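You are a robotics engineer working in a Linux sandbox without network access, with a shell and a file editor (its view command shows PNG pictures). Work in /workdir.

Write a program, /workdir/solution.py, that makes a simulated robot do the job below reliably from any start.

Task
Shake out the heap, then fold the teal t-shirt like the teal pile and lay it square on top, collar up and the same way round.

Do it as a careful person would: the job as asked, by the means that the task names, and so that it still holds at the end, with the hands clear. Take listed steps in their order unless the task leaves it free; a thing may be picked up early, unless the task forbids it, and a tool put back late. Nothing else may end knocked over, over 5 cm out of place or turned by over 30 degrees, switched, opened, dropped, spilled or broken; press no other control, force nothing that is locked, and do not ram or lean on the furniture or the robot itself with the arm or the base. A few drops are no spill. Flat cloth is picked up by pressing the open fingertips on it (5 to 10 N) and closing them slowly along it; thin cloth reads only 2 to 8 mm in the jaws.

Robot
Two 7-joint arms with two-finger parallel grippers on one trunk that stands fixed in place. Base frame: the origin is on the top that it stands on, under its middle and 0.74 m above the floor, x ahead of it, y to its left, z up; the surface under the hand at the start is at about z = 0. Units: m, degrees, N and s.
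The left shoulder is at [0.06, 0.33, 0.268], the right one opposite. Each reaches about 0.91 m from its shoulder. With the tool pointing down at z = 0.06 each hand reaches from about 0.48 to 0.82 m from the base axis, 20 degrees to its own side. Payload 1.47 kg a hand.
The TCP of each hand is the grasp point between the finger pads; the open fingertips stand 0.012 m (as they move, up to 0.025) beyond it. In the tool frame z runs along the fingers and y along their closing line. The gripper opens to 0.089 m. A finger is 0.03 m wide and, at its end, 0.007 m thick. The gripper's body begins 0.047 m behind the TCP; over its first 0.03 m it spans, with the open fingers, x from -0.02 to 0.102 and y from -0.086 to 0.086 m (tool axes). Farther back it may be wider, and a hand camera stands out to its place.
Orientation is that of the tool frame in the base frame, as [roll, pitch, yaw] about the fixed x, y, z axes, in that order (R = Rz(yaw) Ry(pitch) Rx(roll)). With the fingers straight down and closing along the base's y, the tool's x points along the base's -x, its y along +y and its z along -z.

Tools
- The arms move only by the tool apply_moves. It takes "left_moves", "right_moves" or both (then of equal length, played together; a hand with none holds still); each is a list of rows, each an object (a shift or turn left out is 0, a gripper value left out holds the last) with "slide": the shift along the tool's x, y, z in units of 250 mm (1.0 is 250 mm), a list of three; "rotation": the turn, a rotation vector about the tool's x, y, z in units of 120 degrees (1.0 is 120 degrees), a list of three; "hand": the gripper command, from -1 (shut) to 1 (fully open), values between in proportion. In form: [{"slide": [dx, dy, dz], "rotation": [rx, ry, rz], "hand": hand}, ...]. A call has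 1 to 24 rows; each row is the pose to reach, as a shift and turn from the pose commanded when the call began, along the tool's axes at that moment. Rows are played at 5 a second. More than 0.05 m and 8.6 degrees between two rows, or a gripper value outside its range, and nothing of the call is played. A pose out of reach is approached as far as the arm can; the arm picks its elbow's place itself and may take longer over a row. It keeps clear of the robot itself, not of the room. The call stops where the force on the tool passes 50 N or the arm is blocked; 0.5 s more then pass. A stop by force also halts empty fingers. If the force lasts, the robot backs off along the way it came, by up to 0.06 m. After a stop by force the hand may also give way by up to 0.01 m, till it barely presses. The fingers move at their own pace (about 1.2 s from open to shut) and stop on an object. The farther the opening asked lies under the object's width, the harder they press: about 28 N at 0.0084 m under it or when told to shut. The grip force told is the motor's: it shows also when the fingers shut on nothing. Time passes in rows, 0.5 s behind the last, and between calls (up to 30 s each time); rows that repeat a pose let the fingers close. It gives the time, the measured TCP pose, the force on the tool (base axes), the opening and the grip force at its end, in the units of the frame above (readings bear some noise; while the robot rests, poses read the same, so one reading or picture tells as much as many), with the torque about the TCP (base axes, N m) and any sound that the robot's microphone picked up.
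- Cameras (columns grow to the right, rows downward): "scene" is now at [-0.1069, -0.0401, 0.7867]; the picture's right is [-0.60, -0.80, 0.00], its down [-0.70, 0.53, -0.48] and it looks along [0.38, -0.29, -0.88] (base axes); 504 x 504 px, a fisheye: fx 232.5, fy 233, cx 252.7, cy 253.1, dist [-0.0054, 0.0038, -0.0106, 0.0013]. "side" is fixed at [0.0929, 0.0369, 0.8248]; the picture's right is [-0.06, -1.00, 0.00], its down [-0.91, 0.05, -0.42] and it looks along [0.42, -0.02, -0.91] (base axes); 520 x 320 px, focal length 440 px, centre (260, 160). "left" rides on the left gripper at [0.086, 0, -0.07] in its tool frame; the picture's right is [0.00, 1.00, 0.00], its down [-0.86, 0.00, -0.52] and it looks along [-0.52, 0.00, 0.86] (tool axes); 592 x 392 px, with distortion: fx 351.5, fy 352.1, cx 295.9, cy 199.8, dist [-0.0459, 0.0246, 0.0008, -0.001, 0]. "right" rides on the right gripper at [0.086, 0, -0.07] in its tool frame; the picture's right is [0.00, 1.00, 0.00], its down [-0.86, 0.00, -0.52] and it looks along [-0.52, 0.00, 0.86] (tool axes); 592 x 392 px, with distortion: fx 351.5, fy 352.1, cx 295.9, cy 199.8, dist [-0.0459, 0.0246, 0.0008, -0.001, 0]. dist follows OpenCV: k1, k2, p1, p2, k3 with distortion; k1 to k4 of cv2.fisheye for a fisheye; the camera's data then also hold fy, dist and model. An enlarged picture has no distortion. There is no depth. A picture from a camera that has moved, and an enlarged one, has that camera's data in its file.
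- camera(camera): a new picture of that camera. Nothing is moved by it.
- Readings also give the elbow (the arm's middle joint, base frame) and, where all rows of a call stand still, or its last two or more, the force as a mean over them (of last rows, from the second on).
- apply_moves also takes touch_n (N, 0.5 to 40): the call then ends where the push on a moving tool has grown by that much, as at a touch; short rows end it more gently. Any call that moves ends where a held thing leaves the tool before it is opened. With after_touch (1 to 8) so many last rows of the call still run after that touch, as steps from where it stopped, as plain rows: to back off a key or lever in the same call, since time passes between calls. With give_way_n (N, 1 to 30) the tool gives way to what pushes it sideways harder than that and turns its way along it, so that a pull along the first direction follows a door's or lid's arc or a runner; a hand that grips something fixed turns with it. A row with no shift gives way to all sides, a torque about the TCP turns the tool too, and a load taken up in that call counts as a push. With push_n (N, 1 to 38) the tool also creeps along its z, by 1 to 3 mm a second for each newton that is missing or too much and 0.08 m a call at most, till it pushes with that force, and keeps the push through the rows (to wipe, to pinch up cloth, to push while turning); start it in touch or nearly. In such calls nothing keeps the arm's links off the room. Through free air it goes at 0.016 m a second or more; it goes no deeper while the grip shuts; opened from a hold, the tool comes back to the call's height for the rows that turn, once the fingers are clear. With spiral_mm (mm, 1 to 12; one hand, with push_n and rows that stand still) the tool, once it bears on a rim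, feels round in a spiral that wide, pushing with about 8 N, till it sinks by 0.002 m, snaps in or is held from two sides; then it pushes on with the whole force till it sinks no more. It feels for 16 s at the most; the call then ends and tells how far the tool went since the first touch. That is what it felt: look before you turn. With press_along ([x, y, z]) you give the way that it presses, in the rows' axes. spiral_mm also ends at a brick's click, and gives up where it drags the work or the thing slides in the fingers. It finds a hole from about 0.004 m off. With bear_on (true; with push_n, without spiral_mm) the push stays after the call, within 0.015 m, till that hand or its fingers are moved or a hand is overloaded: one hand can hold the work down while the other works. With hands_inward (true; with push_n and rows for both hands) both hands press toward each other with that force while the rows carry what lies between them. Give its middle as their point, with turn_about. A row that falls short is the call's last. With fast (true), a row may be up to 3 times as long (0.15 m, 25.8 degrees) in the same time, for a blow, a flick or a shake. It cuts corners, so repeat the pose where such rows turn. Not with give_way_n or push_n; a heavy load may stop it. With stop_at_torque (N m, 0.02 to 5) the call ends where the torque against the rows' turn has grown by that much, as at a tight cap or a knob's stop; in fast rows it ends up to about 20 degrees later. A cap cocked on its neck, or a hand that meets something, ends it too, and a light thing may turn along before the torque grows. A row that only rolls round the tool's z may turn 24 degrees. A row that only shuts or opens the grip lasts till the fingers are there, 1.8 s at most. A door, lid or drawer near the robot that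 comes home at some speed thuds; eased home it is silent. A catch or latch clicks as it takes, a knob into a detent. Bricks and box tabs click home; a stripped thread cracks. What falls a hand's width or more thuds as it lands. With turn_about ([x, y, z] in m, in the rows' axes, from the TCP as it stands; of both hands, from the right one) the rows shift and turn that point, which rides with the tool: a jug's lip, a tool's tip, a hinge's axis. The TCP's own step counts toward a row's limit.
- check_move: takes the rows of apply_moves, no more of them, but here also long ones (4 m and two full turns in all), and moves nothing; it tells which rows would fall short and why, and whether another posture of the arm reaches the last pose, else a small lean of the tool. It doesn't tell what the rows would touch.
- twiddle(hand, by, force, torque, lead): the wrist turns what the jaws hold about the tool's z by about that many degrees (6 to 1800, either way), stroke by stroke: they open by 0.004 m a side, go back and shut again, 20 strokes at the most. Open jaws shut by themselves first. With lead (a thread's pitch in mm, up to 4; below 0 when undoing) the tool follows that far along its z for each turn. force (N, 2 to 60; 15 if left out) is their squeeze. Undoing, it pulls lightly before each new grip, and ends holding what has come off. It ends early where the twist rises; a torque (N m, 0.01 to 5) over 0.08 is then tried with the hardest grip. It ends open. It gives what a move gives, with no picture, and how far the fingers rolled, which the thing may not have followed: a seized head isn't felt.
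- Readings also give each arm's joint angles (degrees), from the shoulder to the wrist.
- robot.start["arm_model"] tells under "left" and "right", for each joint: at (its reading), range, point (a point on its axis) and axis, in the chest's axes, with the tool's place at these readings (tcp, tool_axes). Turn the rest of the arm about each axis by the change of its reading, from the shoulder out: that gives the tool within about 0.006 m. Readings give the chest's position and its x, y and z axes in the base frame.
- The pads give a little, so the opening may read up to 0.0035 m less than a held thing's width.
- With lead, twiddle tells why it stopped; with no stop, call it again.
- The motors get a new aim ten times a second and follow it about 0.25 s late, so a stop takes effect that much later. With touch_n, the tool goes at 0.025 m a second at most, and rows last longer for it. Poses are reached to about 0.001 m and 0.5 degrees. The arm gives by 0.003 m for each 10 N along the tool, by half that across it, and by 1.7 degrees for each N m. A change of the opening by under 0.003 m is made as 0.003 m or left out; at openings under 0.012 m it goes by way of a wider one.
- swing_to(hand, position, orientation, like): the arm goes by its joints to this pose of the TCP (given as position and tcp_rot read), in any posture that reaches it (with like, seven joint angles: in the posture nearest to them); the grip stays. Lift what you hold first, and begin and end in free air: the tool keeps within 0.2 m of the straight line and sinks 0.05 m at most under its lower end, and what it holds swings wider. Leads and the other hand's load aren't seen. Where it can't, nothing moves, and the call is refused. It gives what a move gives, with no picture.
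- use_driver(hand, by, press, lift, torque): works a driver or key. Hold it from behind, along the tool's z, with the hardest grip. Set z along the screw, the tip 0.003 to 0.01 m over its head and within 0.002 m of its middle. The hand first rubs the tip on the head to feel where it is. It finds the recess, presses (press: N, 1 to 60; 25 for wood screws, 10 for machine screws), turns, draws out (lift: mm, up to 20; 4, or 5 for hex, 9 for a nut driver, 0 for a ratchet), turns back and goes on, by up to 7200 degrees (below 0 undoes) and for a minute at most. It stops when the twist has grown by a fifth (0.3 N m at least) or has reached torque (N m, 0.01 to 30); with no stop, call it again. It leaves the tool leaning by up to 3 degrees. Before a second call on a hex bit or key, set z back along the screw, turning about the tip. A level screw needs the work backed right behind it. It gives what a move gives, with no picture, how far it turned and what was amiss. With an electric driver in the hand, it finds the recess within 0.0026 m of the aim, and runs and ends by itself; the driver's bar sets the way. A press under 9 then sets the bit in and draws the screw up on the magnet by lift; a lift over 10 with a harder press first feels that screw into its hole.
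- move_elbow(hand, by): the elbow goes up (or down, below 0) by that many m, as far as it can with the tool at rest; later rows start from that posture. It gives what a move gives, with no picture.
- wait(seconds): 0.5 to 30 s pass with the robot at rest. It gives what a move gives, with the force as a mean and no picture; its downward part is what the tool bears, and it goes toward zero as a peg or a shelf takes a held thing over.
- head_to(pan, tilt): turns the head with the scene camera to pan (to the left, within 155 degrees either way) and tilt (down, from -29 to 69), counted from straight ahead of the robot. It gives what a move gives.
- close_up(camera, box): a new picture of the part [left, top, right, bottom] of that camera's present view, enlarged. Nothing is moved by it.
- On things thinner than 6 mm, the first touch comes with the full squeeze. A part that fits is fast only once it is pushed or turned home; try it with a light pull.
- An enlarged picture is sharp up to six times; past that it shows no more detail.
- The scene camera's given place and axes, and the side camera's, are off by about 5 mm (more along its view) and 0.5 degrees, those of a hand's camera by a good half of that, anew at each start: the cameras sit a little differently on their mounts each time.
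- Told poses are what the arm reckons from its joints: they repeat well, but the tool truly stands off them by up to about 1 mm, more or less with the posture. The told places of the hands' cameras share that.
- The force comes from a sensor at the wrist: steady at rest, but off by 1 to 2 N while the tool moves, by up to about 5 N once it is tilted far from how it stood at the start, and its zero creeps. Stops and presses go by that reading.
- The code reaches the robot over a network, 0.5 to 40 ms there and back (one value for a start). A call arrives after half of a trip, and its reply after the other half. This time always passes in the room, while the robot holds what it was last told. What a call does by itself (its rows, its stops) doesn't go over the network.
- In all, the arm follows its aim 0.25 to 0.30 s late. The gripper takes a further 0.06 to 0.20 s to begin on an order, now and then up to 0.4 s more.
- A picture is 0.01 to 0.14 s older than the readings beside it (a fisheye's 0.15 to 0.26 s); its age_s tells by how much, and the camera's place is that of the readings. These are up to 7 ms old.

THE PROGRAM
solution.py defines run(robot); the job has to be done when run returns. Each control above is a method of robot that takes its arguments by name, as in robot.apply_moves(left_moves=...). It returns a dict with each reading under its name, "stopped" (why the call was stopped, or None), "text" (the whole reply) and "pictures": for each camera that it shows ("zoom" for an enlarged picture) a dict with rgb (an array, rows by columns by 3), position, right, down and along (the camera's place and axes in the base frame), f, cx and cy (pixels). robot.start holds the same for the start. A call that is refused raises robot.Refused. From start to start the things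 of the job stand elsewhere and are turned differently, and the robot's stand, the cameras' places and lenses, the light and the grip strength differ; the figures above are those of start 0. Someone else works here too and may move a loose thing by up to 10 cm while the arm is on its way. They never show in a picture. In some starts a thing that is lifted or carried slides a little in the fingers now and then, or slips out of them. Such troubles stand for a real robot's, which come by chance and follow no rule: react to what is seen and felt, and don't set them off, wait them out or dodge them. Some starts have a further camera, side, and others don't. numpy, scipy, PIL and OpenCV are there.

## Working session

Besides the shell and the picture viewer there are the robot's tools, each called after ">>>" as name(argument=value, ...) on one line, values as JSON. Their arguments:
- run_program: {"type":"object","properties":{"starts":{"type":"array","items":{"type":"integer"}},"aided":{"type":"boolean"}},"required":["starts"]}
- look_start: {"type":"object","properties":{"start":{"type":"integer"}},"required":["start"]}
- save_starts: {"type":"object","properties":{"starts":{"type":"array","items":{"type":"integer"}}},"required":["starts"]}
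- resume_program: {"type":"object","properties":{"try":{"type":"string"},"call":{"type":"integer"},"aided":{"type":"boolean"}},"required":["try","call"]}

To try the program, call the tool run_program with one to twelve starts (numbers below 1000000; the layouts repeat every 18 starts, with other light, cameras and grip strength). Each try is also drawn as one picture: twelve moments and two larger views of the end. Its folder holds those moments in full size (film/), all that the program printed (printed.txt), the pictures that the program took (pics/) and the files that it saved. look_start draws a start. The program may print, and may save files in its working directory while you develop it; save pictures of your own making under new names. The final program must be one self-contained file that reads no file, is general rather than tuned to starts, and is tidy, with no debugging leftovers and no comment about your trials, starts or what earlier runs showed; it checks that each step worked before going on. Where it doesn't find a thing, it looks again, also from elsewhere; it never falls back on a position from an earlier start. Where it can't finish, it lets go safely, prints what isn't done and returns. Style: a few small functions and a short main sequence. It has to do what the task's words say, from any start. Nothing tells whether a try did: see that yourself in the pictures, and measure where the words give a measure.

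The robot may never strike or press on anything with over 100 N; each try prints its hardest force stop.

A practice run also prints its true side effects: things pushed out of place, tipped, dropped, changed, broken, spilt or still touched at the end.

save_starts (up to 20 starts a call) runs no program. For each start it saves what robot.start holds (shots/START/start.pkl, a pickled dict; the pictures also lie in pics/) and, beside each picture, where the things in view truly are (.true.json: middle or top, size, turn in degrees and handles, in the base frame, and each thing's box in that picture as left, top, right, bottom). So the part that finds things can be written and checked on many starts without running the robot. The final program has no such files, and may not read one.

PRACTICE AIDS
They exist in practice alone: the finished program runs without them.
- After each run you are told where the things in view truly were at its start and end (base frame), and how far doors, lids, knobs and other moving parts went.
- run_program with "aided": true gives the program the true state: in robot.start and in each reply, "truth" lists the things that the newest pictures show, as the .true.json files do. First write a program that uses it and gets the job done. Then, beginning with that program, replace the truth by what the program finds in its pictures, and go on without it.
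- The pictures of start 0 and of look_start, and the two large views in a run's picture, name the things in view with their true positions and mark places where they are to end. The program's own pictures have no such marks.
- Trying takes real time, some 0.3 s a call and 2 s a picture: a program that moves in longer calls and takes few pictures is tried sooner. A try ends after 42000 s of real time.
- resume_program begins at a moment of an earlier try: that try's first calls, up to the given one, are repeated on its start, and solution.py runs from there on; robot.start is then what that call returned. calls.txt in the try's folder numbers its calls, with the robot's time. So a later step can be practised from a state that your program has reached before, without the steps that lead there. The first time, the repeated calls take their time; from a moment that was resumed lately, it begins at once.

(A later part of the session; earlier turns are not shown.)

View /workdir/tmp/v.png

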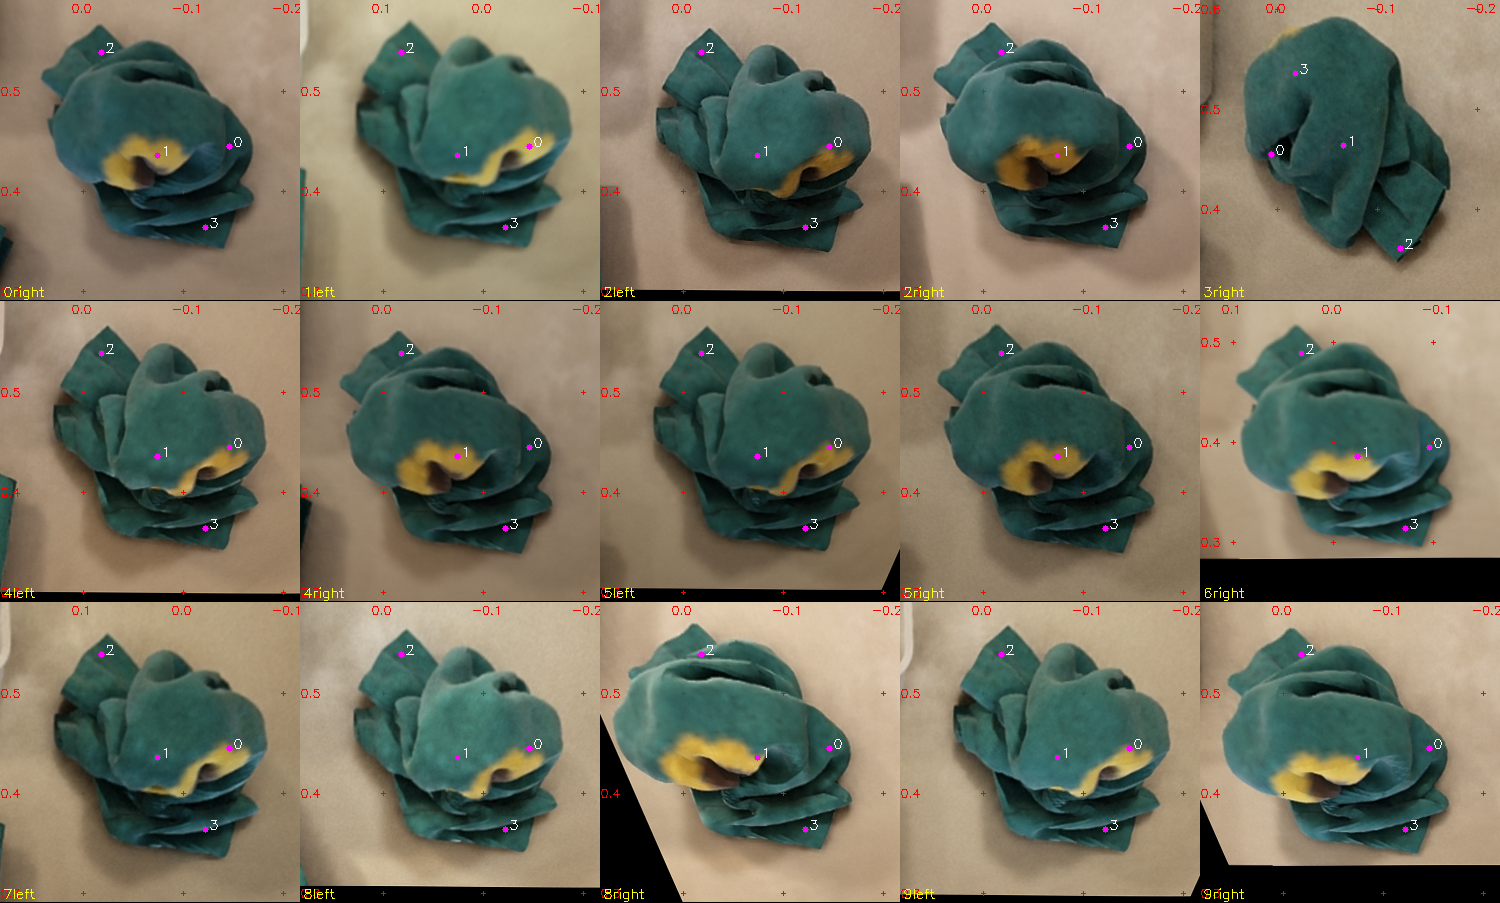

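```bash
cd /workdir && ls dev runs shots && cat dev/motion.py dev/dbg.py dev/e6.py
```

```text
dev:
base.py
dbg.py
e1.py
e2.py
e3.py
e4.py
e5.py
e6.py
fake.py
motion.py
show.py
tops.py
vis.py

runs:
002_start3
003_start0
004_start0
005_start1
005_start101
005_start13
005_start15
005_start202
005_start25
005_start28
005_start3
005_start303
005_start47
005_start6
005_start8
006_start0
006_start1
006_start11
006_start15
006_start3
006_start9
007_start0
007_start1
007_start11
007_start3
007_start9
008_start0
008_start1
008_start11
008_start12
008_start3
008_start9
009_start0
009_start1
009_start11
009_start12
009_start16
009_start3
010_start0
010_start1
010_start17
010_start6
010_start7
010_start8
011_start0
011_start11
011_start7
011_start8
012_start0
012_start1
012_start11
012_start12
012_start16
012_start3

shots:
0
1
10
11
12
13
14
15
16
17
2
3
4
5
6
7
8
9
import time

import cv2
import numpy as np
from scipy.spatial.transform import Rotation as Rot

HANDS = ('left', 'right')
SIDE = {'left': 1, 'right': -1}
SHOULDER = {'left': np.array([0.06, 0.33, 0.268]), 'right': np.array([0.06, -0.33, 0.268])}
TIP = 0.024          # fingertips beyond the TCP while the jaws are less than half open
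PINCH = 0.035        # opening from which cloth is pinched


class Trouble(Exception):
    """A step did not come out as it should."""


def unit(v):
    v = np.asarray(v, float)
    return v / max(np.linalg.norm(v), 1e-9)


def heading(v):
    return np.degrees(np.arctan2(v[1], v[0]))


def way(angle):
    return np.array([np.cos(np.radians(angle)), np.sin(np.radians(angle))])


def at(xy, z):
    return np.array([xy[0], xy[1], z], float)


def needed_lean(hand, p, tilt):
    """By how much more the fingers must lean from or toward the shoulder (degrees, as a level vector) for easy reach."""
    d = p - SHOULDER[hand]
    extra = np.outer(np.arange(1, 340) // 2 * 0.5 * (-1) ** np.arange(339), unit(d[:2]))
    lean = np.radians(tilt + extra)
    angle = np.linalg.norm(lean, axis=1)
    fingers = np.c_[lean * np.sinc(angle / np.pi)[:, None], -np.cos(angle)]
    flange = d - 0.247 * fingers
    along = (flange * fingers).sum(1)
    aside = flange - along[:, None] * fingers
    wrist = flange - 0.076 * aside / np.linalg.norm(aside, axis=1)[:, None]
    span = np.linalg.norm(wrist, axis=1)
    fault = np.maximum(abs(span - 0.4) - 0.235, 0) + np.maximum(0.12 - wrist[:, :2] @ unit(d[:2]), 0)
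    return extra[np.argmin(fault)]


def tool_rotation(hand, pose):
    """pose: x, y, z, yaw, tilt x, tilt y. At yaw 0 the fingers close along y and the camera is on the robot's side."""
    lean = pose[4:6] + needed_lean(hand, pose[:3], pose[4:6])
    return Rot.from_rotvec([lean[1], -lean[0], 0], degrees=True) * Rot.from_euler('yz', [180, pose[3]], degrees=True)


def to(p=None, yaw=None, tilt=None, grip=None):
    """A waypoint; what is left out stays as it is."""
    return p, yaw, tilt, grip


class Arms:
    """Moves both hands along waypoints given in the base frame."""

    def __init__(self, robot):
        self.robot = robot
        self.reply = robot.start
        self.pose = {h: np.r_[self.position(h), (self.reply[h + '_tcp_rot'][2] + 360) % 360 - 180, 0, 0] for h in HANDS}

    def position(self, hand):
        return np.array(self.reply[hand + '_position'], float)

    def rotation(self, hand):
        return Rot.from_euler('xyz', self.reply[hand + '_tcp_rot'], degrees=True)

    def opening(self, hand):
        return self.reply[hand + '_gripper_width']

    def force(self, hand):
        return np.array(self.reply[hand + '_force'], float)

    def rows(self, hand, steps):
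        p0, back = self.position(hand), self.rotation(hand).inv()
        rows = []
        for pose, grip in steps:
            row = {'slide': (back.apply(pose[:3] - p0) / 0.25).tolist(),
                   'rotation': ((back * tool_rotation(hand, pose)).as_rotvec(degrees=True) / 120).tolist()}
            if grip is not None:
                row['hand'] = float(np.clip(grip / 0.0445 - 1, -1, 1))
            rows.append(row)
        return rows

    def play(self, steps, **options):
        """steps: for each hand a list of (pose, grip), one a row."""
        while steps:
            count = min(24, len(next(iter(steps.values()))))
            for h, todo in steps.items():
                back = self.rotation(h).inv()
                far = [k for k, (pose, _) in enumerate(todo[:count]) if (back * tool_rotation(h, pose)).magnitude() > 2.0]
                count = max(1, min([count] + far))
            self.reply = self.robot.apply_moves(**{h + '_moves': self.rows(h, s[:count]) for h, s in steps.items()}, **options)
            for h in steps:
                self.pose[h] = steps[h][count - 1][0].copy()
            short = [line for line in self.reply['text'].splitlines() if 'out of reach' in line]
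            miss = max(np.linalg.norm(self.position(h) - self.pose[h][:3]) for h in steps)
            if self.reply['stopped'] or (short and miss > 0.01):
                for h in steps:
                    self.settle(h)
                raise Trouble(self.reply['stopped'] or short[0])
            steps = {h: s[count:] for h, s in steps.items() if s[count:]}

    def settle(self, hand):
        """Take the measured pose as the planned one."""
        rot, pose = self.rotation(hand), self.pose[hand]
        fingers = rot.apply([0, 0, 1])
        lean = unit(fingers[:2]) * np.degrees(np.arccos(np.clip(-fingers[2], -1, 1)))
        upright = Rot.from_rotvec([-lean[1], lean[0], 0], degrees=True) * rot
        yaw = heading(upright.apply([-1, 0, 0]))
        p = self.position(hand)
        self.pose[hand] = np.r_[p, pose[3] + (yaw - pose[3] + 180) % 360 - 180, lean]

    def swing(self, hand, p, yaw):
        """Go by the joints to the plain posture, elbow up, with the hand at p and turned as near to yaw as the wrist allows."""
        side, reach = SIDE[hand], heading(p - SHOULDER[hand])
        wrist = np.clip(yaw - reach - 180 * side, -165, 165)
        pose = np.r_[p, wrist + reach + 180 * side, 0, 0]
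        self.reply = self.robot.swing_to(hand=hand, position=p.tolist(), like=[-side * reach, -25, 0, 140, 0, 65, float(side * wrist)],
                                         orientation=tool_rotation(hand, pose).as_euler('xyz', degrees=True).tolist())
        self.pose[hand] = pose

    def move(self, speed=0.22, ease=0, **ways):
        """From waypoint to waypoint, the hands together, at about that many m a second.

        With ease (seconds) the hands gather and lose speed gradually and pass through the waypoints."""
        ways = {h: w if isinstance(w, list) else [w] for h, w in ways.items()}
        fast = speed > 0.24
        turn = np.clip(speed * 34, 7.2, 22)
        poses = {h: [self.pose[h]] for h in ways}
        grips = {h: [None] for h in ways}
        for h in ways:
            for p, yaw, tilt, grip in ways[h]:
                last = poses[h][-1]
                goal = np.r_[last[:3] if p is None else p, last[3] if yaw is None else yaw, last[4:] if tilt is None else tilt]
                poses[h] += list(np.linspace(last, goal, 13)[1:])
                grips[h] += [grip] * 12
        cost = 1e-6
        for h in ways:
            poses[h] = np.array(poses[h])
            rots = Rot.concatenate([tool_rotation(h, q) for q in poses[h]])
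            cost = np.maximum(cost, np.degrees((rots[:-1].inv() * rots[1:]).magnitude()) / turn)
            cost = np.maximum(cost, np.linalg.norm(np.diff(poses[h][:, :3], axis=0), axis=1) * 5 / speed)
        total = np.r_[0, np.cumsum(cost)]
        if ease:
            pace = np.cumsum(np.convolve(np.ones(int(np.ceil(total[-1]))), np.ones(int(ease * 5))))
            marks = pace / pace[-1] * total[-1]
        else:
            marks = np.concatenate([np.linspace(a, b, max(1, int(np.ceil(b - a - 1e-3))) + 1)[1:]
                                    for a, b in zip(total[:-1:12], total[12::12])])
        places = np.interp(marks, total, np.arange(len(total)))
        self.play({h: [(np.array([np.interp(k, np.arange(len(total)), column) for column in poses[h].T]), grips[h][int(np.ceil(k - 1e-6))])
                       for k in places] for h in ways}, **({'fast': True} if fast else {}))

import pickle
IDS = {0: [0.4493, 0.1116, 0.2817, 0.3525, -0.171, 0.3416], 1: [0.3374, 0.1991, 0.3409, 0.4472, -0.1194, 0.2699], 2: [0.3794, 0.0972, 0.3516, 0.3522, -0.1713, 0.3548], 3: [0.4471, 0.1196, 0.2644, 0.3343, -0.2045, 0.3672], 4: [0.377, 0.1064, 0.3706, 0.3363, -0.2008, 0.3724], 5: [0.3828, 0.0813, 0.3071, 0.348, -0.1794, 0.371], 6: [0.4452, 0.1273, 0.2731, 0.3628, -0.1473, 0.3148], 7: [0.3292, 0.2123, 0.3706, 0.4362, -0.1546, 0.2765], 8: [0.3859, 0.0686, 0.3318, 0.3697, -0.2784, 0.3023], 9: [0.377, 0.1056, 0.3497, 0.4062, -0.2219, 0.3019], 10: [0.4355, 0.1576, 0.2983, 0.4967, -0.336, 0.2717], 11: [0.4519, 0.0992, 0.2627, 0.3278, -0.2144, 0.362], 12: [0.4366, 0.1538, 0.282, 0.4063, -0.2208, 0.3146], 13: [0.3709, 0.1227, 0.3644, 0.3401, -0.1942, 0.3401], 14: [0.3826, 0.087, 0.3375, 0.3983, -0.2348, 0.3144], 15: [0.385, 0.0712, 0.3329, 0.3845, -0.2572, 0.3523], 16: [0.3864, 0.062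, 0.3372, 0.3978, -0.2365, 0.2824], 17: [0.3703, 0.1279, 0.3047, 0.382, -0.2597, 0.2933]}
T0 = time.time()
_print = print
def print(*a):
    with open('log.txt', 'a') as f:
        _print(*a, file=f)

def start_id(robot):
    p = np.array(robot.start['left_position'] + robot.start['right_position'])
    return min(IDS, key=lambda i: np.abs(np.array(IDS[i]) - p).sum())

def say(b, tag='', joints=False):
    r = b.reply
    print('%s t=%.1f real=%.0f' % (tag, r['time'], time.time() - T0), *['| %s %s w=%.4f F=%s' % (h[0], np.round(r[h + '_position'], 3).tolist(), r[h + '_gripper_width'], r[h + '_force']) + (' %s' % np.round(r[h + '_joint angles']).astype(int).tolist() if joints else '') for h in HANDS])

def thing(truth, name):
    c = [t for t in (truth or []) if t['name'] == name]
    return max(c, key=lambda t: t['centre'][2]) if c else None

COUNT = [0]
def snap(b, tag, box=(150, 150, 354, 354), cams=()):
    COUNT[0] += 1
    tag = 's%02d_%s' % (COUNT[0], tag)
    r = b.robot.close_up(camera='scene', box=list(box))
    p = r['pictures']['zoom']
    cv2.imwrite(tag + '.png', p['rgb'][:, :, ::-1])
    pickle.dump((p, r.get('truth'), {k: v for k, v in b.reply.items() if k != 'pictures'}), open(tag + '.pkl', 'wb'))
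    say(b, tag)
    s = thing(r.get('truth'), 'teal t-shirt')
    if s:
        print('    ', {k: s[k] for k in s if k not in ('name', 'box', 'corners')})
    for c in cams:
        r = b.robot.camera(camera=c)
        q = r['pictures'][c]
        cv2.imwrite(tag + '_' + c + '.png', q['rgb'][:, :, ::-1])
        pickle.dump((q, r.get('truth'), None), open(tag + '_' + c + '.pkl', 'wb'))
    return s
HIGH = (150, 60, 354, 300)
WIDE = (100, 100, 404, 404)
PARK = {'left': np.array([0.33, 0.36, 0.30]), 'right': np.array([0.33, -0.54, 0.30])}
STAGE = {'left': np.array([0.36, 0.17, 0.27]), 'right': np.array([0.40, -0.40, 0.27])}
FAST = 0.62
DRY = False
LENGTH = 0.457


def best_yaw(b, hand, closing, stations, camera=None):
    """Yaw whose jaws close along the heading `closing` and that stays within the wrist's range at all (place, turn) stations."""
    def cost(yaw):
        off = max(abs(yaw + turn - heading(np.asarray(xy[:2]) - SHOULDER[hand][:2]) - 180 * SIDE[hand]) for xy, turn in stations)
        wrong = camera is not None and way(yaw + 180) @ camera < 0
        return 0.3 * abs(yaw - b.pose[hand][3]) + off + 20 * max(off - 155, 0) + 5000 * wrong
    return min((closing - 90 + 180 * k for k in range(-4, 5)), key=cost)


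def park(b, hands=HANDS):
    b.move(FAST, **{h: [to(at(b.pose[h], max(0.16, b.pose[h][2]))), to(PARK[h], tilt=(0, 0))] for h in hands})


def low(z):
    return max(z, 0.105) if DRY else z


def pinch(b, spots, width=PINCH, push=7, top=0.012, cams=(), swing=True):
    for h, (xy, yaw) in spots.items():
        if swing:
            b.swing(h, STAGE[h], yaw)
            say(b, 'swung', True)
    b.move(FAST, **{h: [to(at(xy, 0.17), yaw, (0, 0), width)] + [to(at(xy, low(TIP + top + 0.03)))] * 2 + [to(at(xy, low(TIP + top)))] for h, (xy, yaw) in spots.items()})
    hold = 3 + int(top / 0.012)
    if not DRY:
        b.play({h: [(b.pose[h], width)] * hold + [(b.pose[h], 0.0)] for h in spots}, push_n=push)
    for h in spots:
        b.pose[h][2] = b.position(h)[2]
    say(b, 'pinched', True)
    peek(b, 'pinch', cams)


def peek(b, tag, cams):
    COUNT[0] += 1
    for c in (() if DRY else cams):
        q = b.robot.camera(camera=c)['pictures'][c]
        cv2.imwrite('h%02d_%s_%s.png' % (COUNT[0], tag, c), q['rgb'][:, :, ::-1])


def release(b, hands, width=PINCH):
    say(b, 'release', True)
    b.move(**{h: [to(grip=width), to(b.pose[h][:3] + [0, 0, 0.04])] for h in hands})


def both(centre, z, across, half, yaws=(None, None), tilt=None):
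    """Waypoints for both hands; across: heading from the right hand to the left."""
    return {h: to(at(np.asarray(centre) + SIDE[h] * half * way(across), low(z)), y, tilt) for h, y in zip(HANDS, yaws)}


def chain(*points):
    return {h: [p[h] for p in points] for h in points[0]}


def shake(b):
    b.play({h: [(b.pose[h] + [dx, 0, dz, 0, 0, 0], None) for dx, dz in ((0.05, -0.08), (-0.03, 0), (0.05, -0.08), (-0.03, 0), (0, 0))] for h in HANDS}, fast=True)


def run(robot):
    try:
        job(robot)
    except Trouble as e:
        print('TROUBLE', e)
        _print('TROUBLE', e)


#          layout, lift, tilt, opening, hem inset, hem opening, hem across
VAR = {3: (30, 0.09, 0, 0.035, 0.018, 0.03, 0), 12: (30, 0.135, 0, 0.035, 0.012, 0.03, 0), 11: (30, 0.11, 20, 0.035, 0.018, 0.03, 0),
       16: (30, 0.11, 0, 0.024, 0.012, 0.024, 0), 0: (30, 0.11, 0, 0.028, 0.009, 0.03, 0), 1: (30, 0.135, 20, 0.028, 0.012, 0.03, 1)}


def job(robot):
    b = Arms(robot)
    sid = start_id(robot)
    HD, LIFT, TILT, OPEN, INSET, HEMOPEN, ACROSS = VAR.get(sid, VAR[1])
    b.reply = robot.head_to(pan=-8, tilt=58)
    s = thing(robot.start['truth'], 'teal t-shirt')
    pile = thing(robot.start['truth'], 'folded teal t-shirt')
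    y0 = s['centre'][1] - 0.13
    C = lambda s: np.array(s['own_corners'])[:, :2]
    c = C(s)
    swap = c[2, 1] > c[3, 1]
    A, B = (c[2], c[3]) if swap else (c[3], c[2])
    if not DRY:
        b.move(FAST, left=to(at(A + [0.0, 0.1], 0.27), 130, grip=PINCH), right=to(at(B + [0, -0.05], 0.27), -5, grip=PINCH))
        pinch(b, {'left': (A, 205), 'right': (B, -5)}, swing=False)
        b.move(left=[to(at(A, 0.12)), to(at([0.47, y0 + 0.18], 0.40), 225)], right=[to(at(B, 0.12)), to(at([0.45, y0 - 0.18], 0.40), -10)])
        shake(b)
        if swap:
            b.move(**chain(both([0.45, y0 + 0.12], 0.37, 40, 0.18, (200, -10)), both([0.45, y0 + 0.21], 0.31, -3, 0.18, (175, -20)), both([0.435, y0 - 0.03], 0.09, -3, 0.18)))
        else:
            b.move(**chain(both([0.33, y0], 0.31, 90, 0.18), both([0.60, y0], 0.07, 90, 0.18)))
        release(b, HANDS)
    park(b)
    s = snap(b, 'laid1')
    c = C(s)
    mid = np.array(s['centre'][:2])
    if DRY:
        c = np.array([[0.28, y0 + 0.24], [0.59, y0 + 0.22]] if swap else [[0.329, y0 + 0.145], [0.365, y0 - 0.167]])
        mid = np.array([0.5, y0])
    across = unit(c[0] - c[1])
    along = np.array([across[1], -across[0]])
    if along @ (mid - c[0]) < 0:
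        along = -along
    inward = 0.022 if ACROSS else 0.016
    L, R = c[0] - inward * across + INSET * along, c[1] + inward * across + INSET * along
    e, n = way(HD), way(HD + 90)
    collar = np.array([0.645 - 0.04 * (sid == 6), y0 + 0.115]) if HD > 0 else np.array([0.67, y0 - 0.075])
    Q = lambda d, v: collar - d * e + v * n
    turn = HD + 90 - heading(across) % 360
    closing = heading(across if ACROSS else along)
    yl, yr = [best_yaw(b, h, closing, [(xy, 0), (Q(0, SIDE[h] * 0.14), turn), (Q(0.44, SIDE[h] * 0.14), turn)], way(HD - turn) if ACROSS and h == 'left' else None) for h, xy in zip(HANDS, (L, R))]
    print('yaws', yl, yr, 'turn', turn)
    pinch(b, {'left': (L, yl), 'right': (R, yr)}, HEMOPEN, cams=HANDS)
    mid = (L + R) / 2
    half = 0.156 - inward - (0.012 if ACROSS else 0)
    h0 = heading(across) % 360
    b.move(**chain(both(mid + 0.1 * along, 0.25, h0 + 0.3 * turn, half, (yl + 0.3 * turn, yr + 0.3 * turn)),
                   both(Q(0.22, 0), 0.45, h0 + 0.7 * turn, half, (yl + 0.7 * turn, yr + 0.7 * turn)),
                   both(Q(0.22, 0), 0.53, HD + 90, half, (yl + turn, yr + turn))))
    shake(b)
    lean = e * (25 if HD > 0 else 55)
    b.move(0.16, 1.1, **chain(both(Q(-0.02, 0), 0.48, HD + 90, half, tilt=lean)))
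    snap(b, 'hang2', HIGH)
    peek(b, 'hang', HANDS)
    b.move(**chain(both(Q(-0.01, 0), 0.45, HD + 90, half), both(Q(0.39, 0), 0.075, HD + 90, half, tilt=e * 0), both(Q(LENGTH - INSET - 0.008, 0), 0.036, HD + 90, half)))
    release(b, HANDS, 0.03)
    park(b)
    s = snap(b, 'laid2')
    if not DRY:
        if s['lies_open'] < 0.7:
            raise Trouble('not flat')
        c = C(s)
        neck = np.array(s['neck'][:2])
        e = unit(neck - (c[0] + c[1]) / 2)
        n = np.array([-e[1], e[0]])
        collar = neck + 0.011 * e
        length = (collar - (c[0] + c[1]) / 2) @ e
    else:
        length = LENGTH
    print('length', length, 'heading', heading(e))
    FOLD = 0.096
    far, near = ('left', 'right') if HD > 0 else ('right', 'left')
    depth = {far: 0.042, near: length - 0.02}
    for side, drag in ((1, 0.055), (-1, 0.012)):
        pinch(b, {h: (Q(d, side * FOLD), best_yaw(b, h, heading(n), [(Q(d, side * FOLD), 0), (Q(d, 0), 0), (Q(d, side * 0.15), 0)])) for h, d in depth.items()}, OPEN, cams=HANDS)
        top = {far: LIFT, near: max(0.075, LIFT - 0.03)}
        P = lambda h, v, z, tilt=None: to(at(Q(depth[h], side * (FOLD + v)), low(TIP + z)), None, tilt)
        b.move(0.15, **{h: [P(h, -0.2 * t, 0.55 * t), P(h, -0.7 * t, t)] for h, t in top.items()})
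        snap(b, 'ridge', WIDE)
        peek(b, 'top', HANDS)
        b.move(0.15, **{h: [P(h, -0.45 * t, 0.8 * t), P(h, -0.012, 0.03, -side * n * TILT), P(h, drag - 0.006, 0.012)] for h, t in top.items()})
        peek(b, 'low', HANDS)
        release(b, HANDS, 0.03)
        park(b)
        s = snap(b, 'tucked')
        if DRY:
            collar = collar + side * drag * n
        else:
            collar = np.array(s['neck'][:2]) + 0.011 * e
    pa, ph = way(pile['yaw'] + 90), pile['yaw'] + 180
    pc = np.array(pile['centre'][:2])
    hd = heading(n)
    half = 0.063
    spots = {h: Q(0.231, SIDE[h] * half) for h in HANDS}
    pinch(b, {h: (xy, best_yaw(b, h, heading(e), [(xy, 0), (pc, ph - hd)], SIDE[h] * n)) for h, xy in spots.items()}, width=0.04, top=0.02, push=8, cams=HANDS)
    b.move(0.15, 0.8, **chain(both(Q(0.231, 0), 0.325, hd, half)))
    snap(b, 'lifted', WIDE, cams=() if DRY or 'side' not in robot.start['pictures'] else ['side'])
    peek(b, 'lifted', HANDS)
    yaws = [b.pose[h][3] + ph - hd for h in HANDS]
    R = lambda u, z: both(pc + u * pa, 0.042 + TIP + z, ph, half, yaws)
    b.move(0.2, 0.8, **chain(R(0.13, 0.24)))
    snap(b, 'over', WIDE)
    b.move(0.15, **chain(R(0.125, 0.215), R(-0.06, 0.05), R(-0.105, 0.022)))
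    peek(b, 'down', HANDS)
    release(b, HANDS, 0.04)
    b.move(FAST, left=[to(at(b.pose['left'][:2] + 0.06 * pa, 0.2)), to(at([0.33, 0.6], 0.3))], right=[to(at(b.pose['right'][:2] + 0.06 * pa, 0.2)), to(at([0.35, -0.3], 0.3))])
    snap(b, 'done')
    snap(b, 'donezoom', (150, 200, 260, 310), cams=() if DRY or 'side' not in robot.start['pictures'] else ['side'])
```

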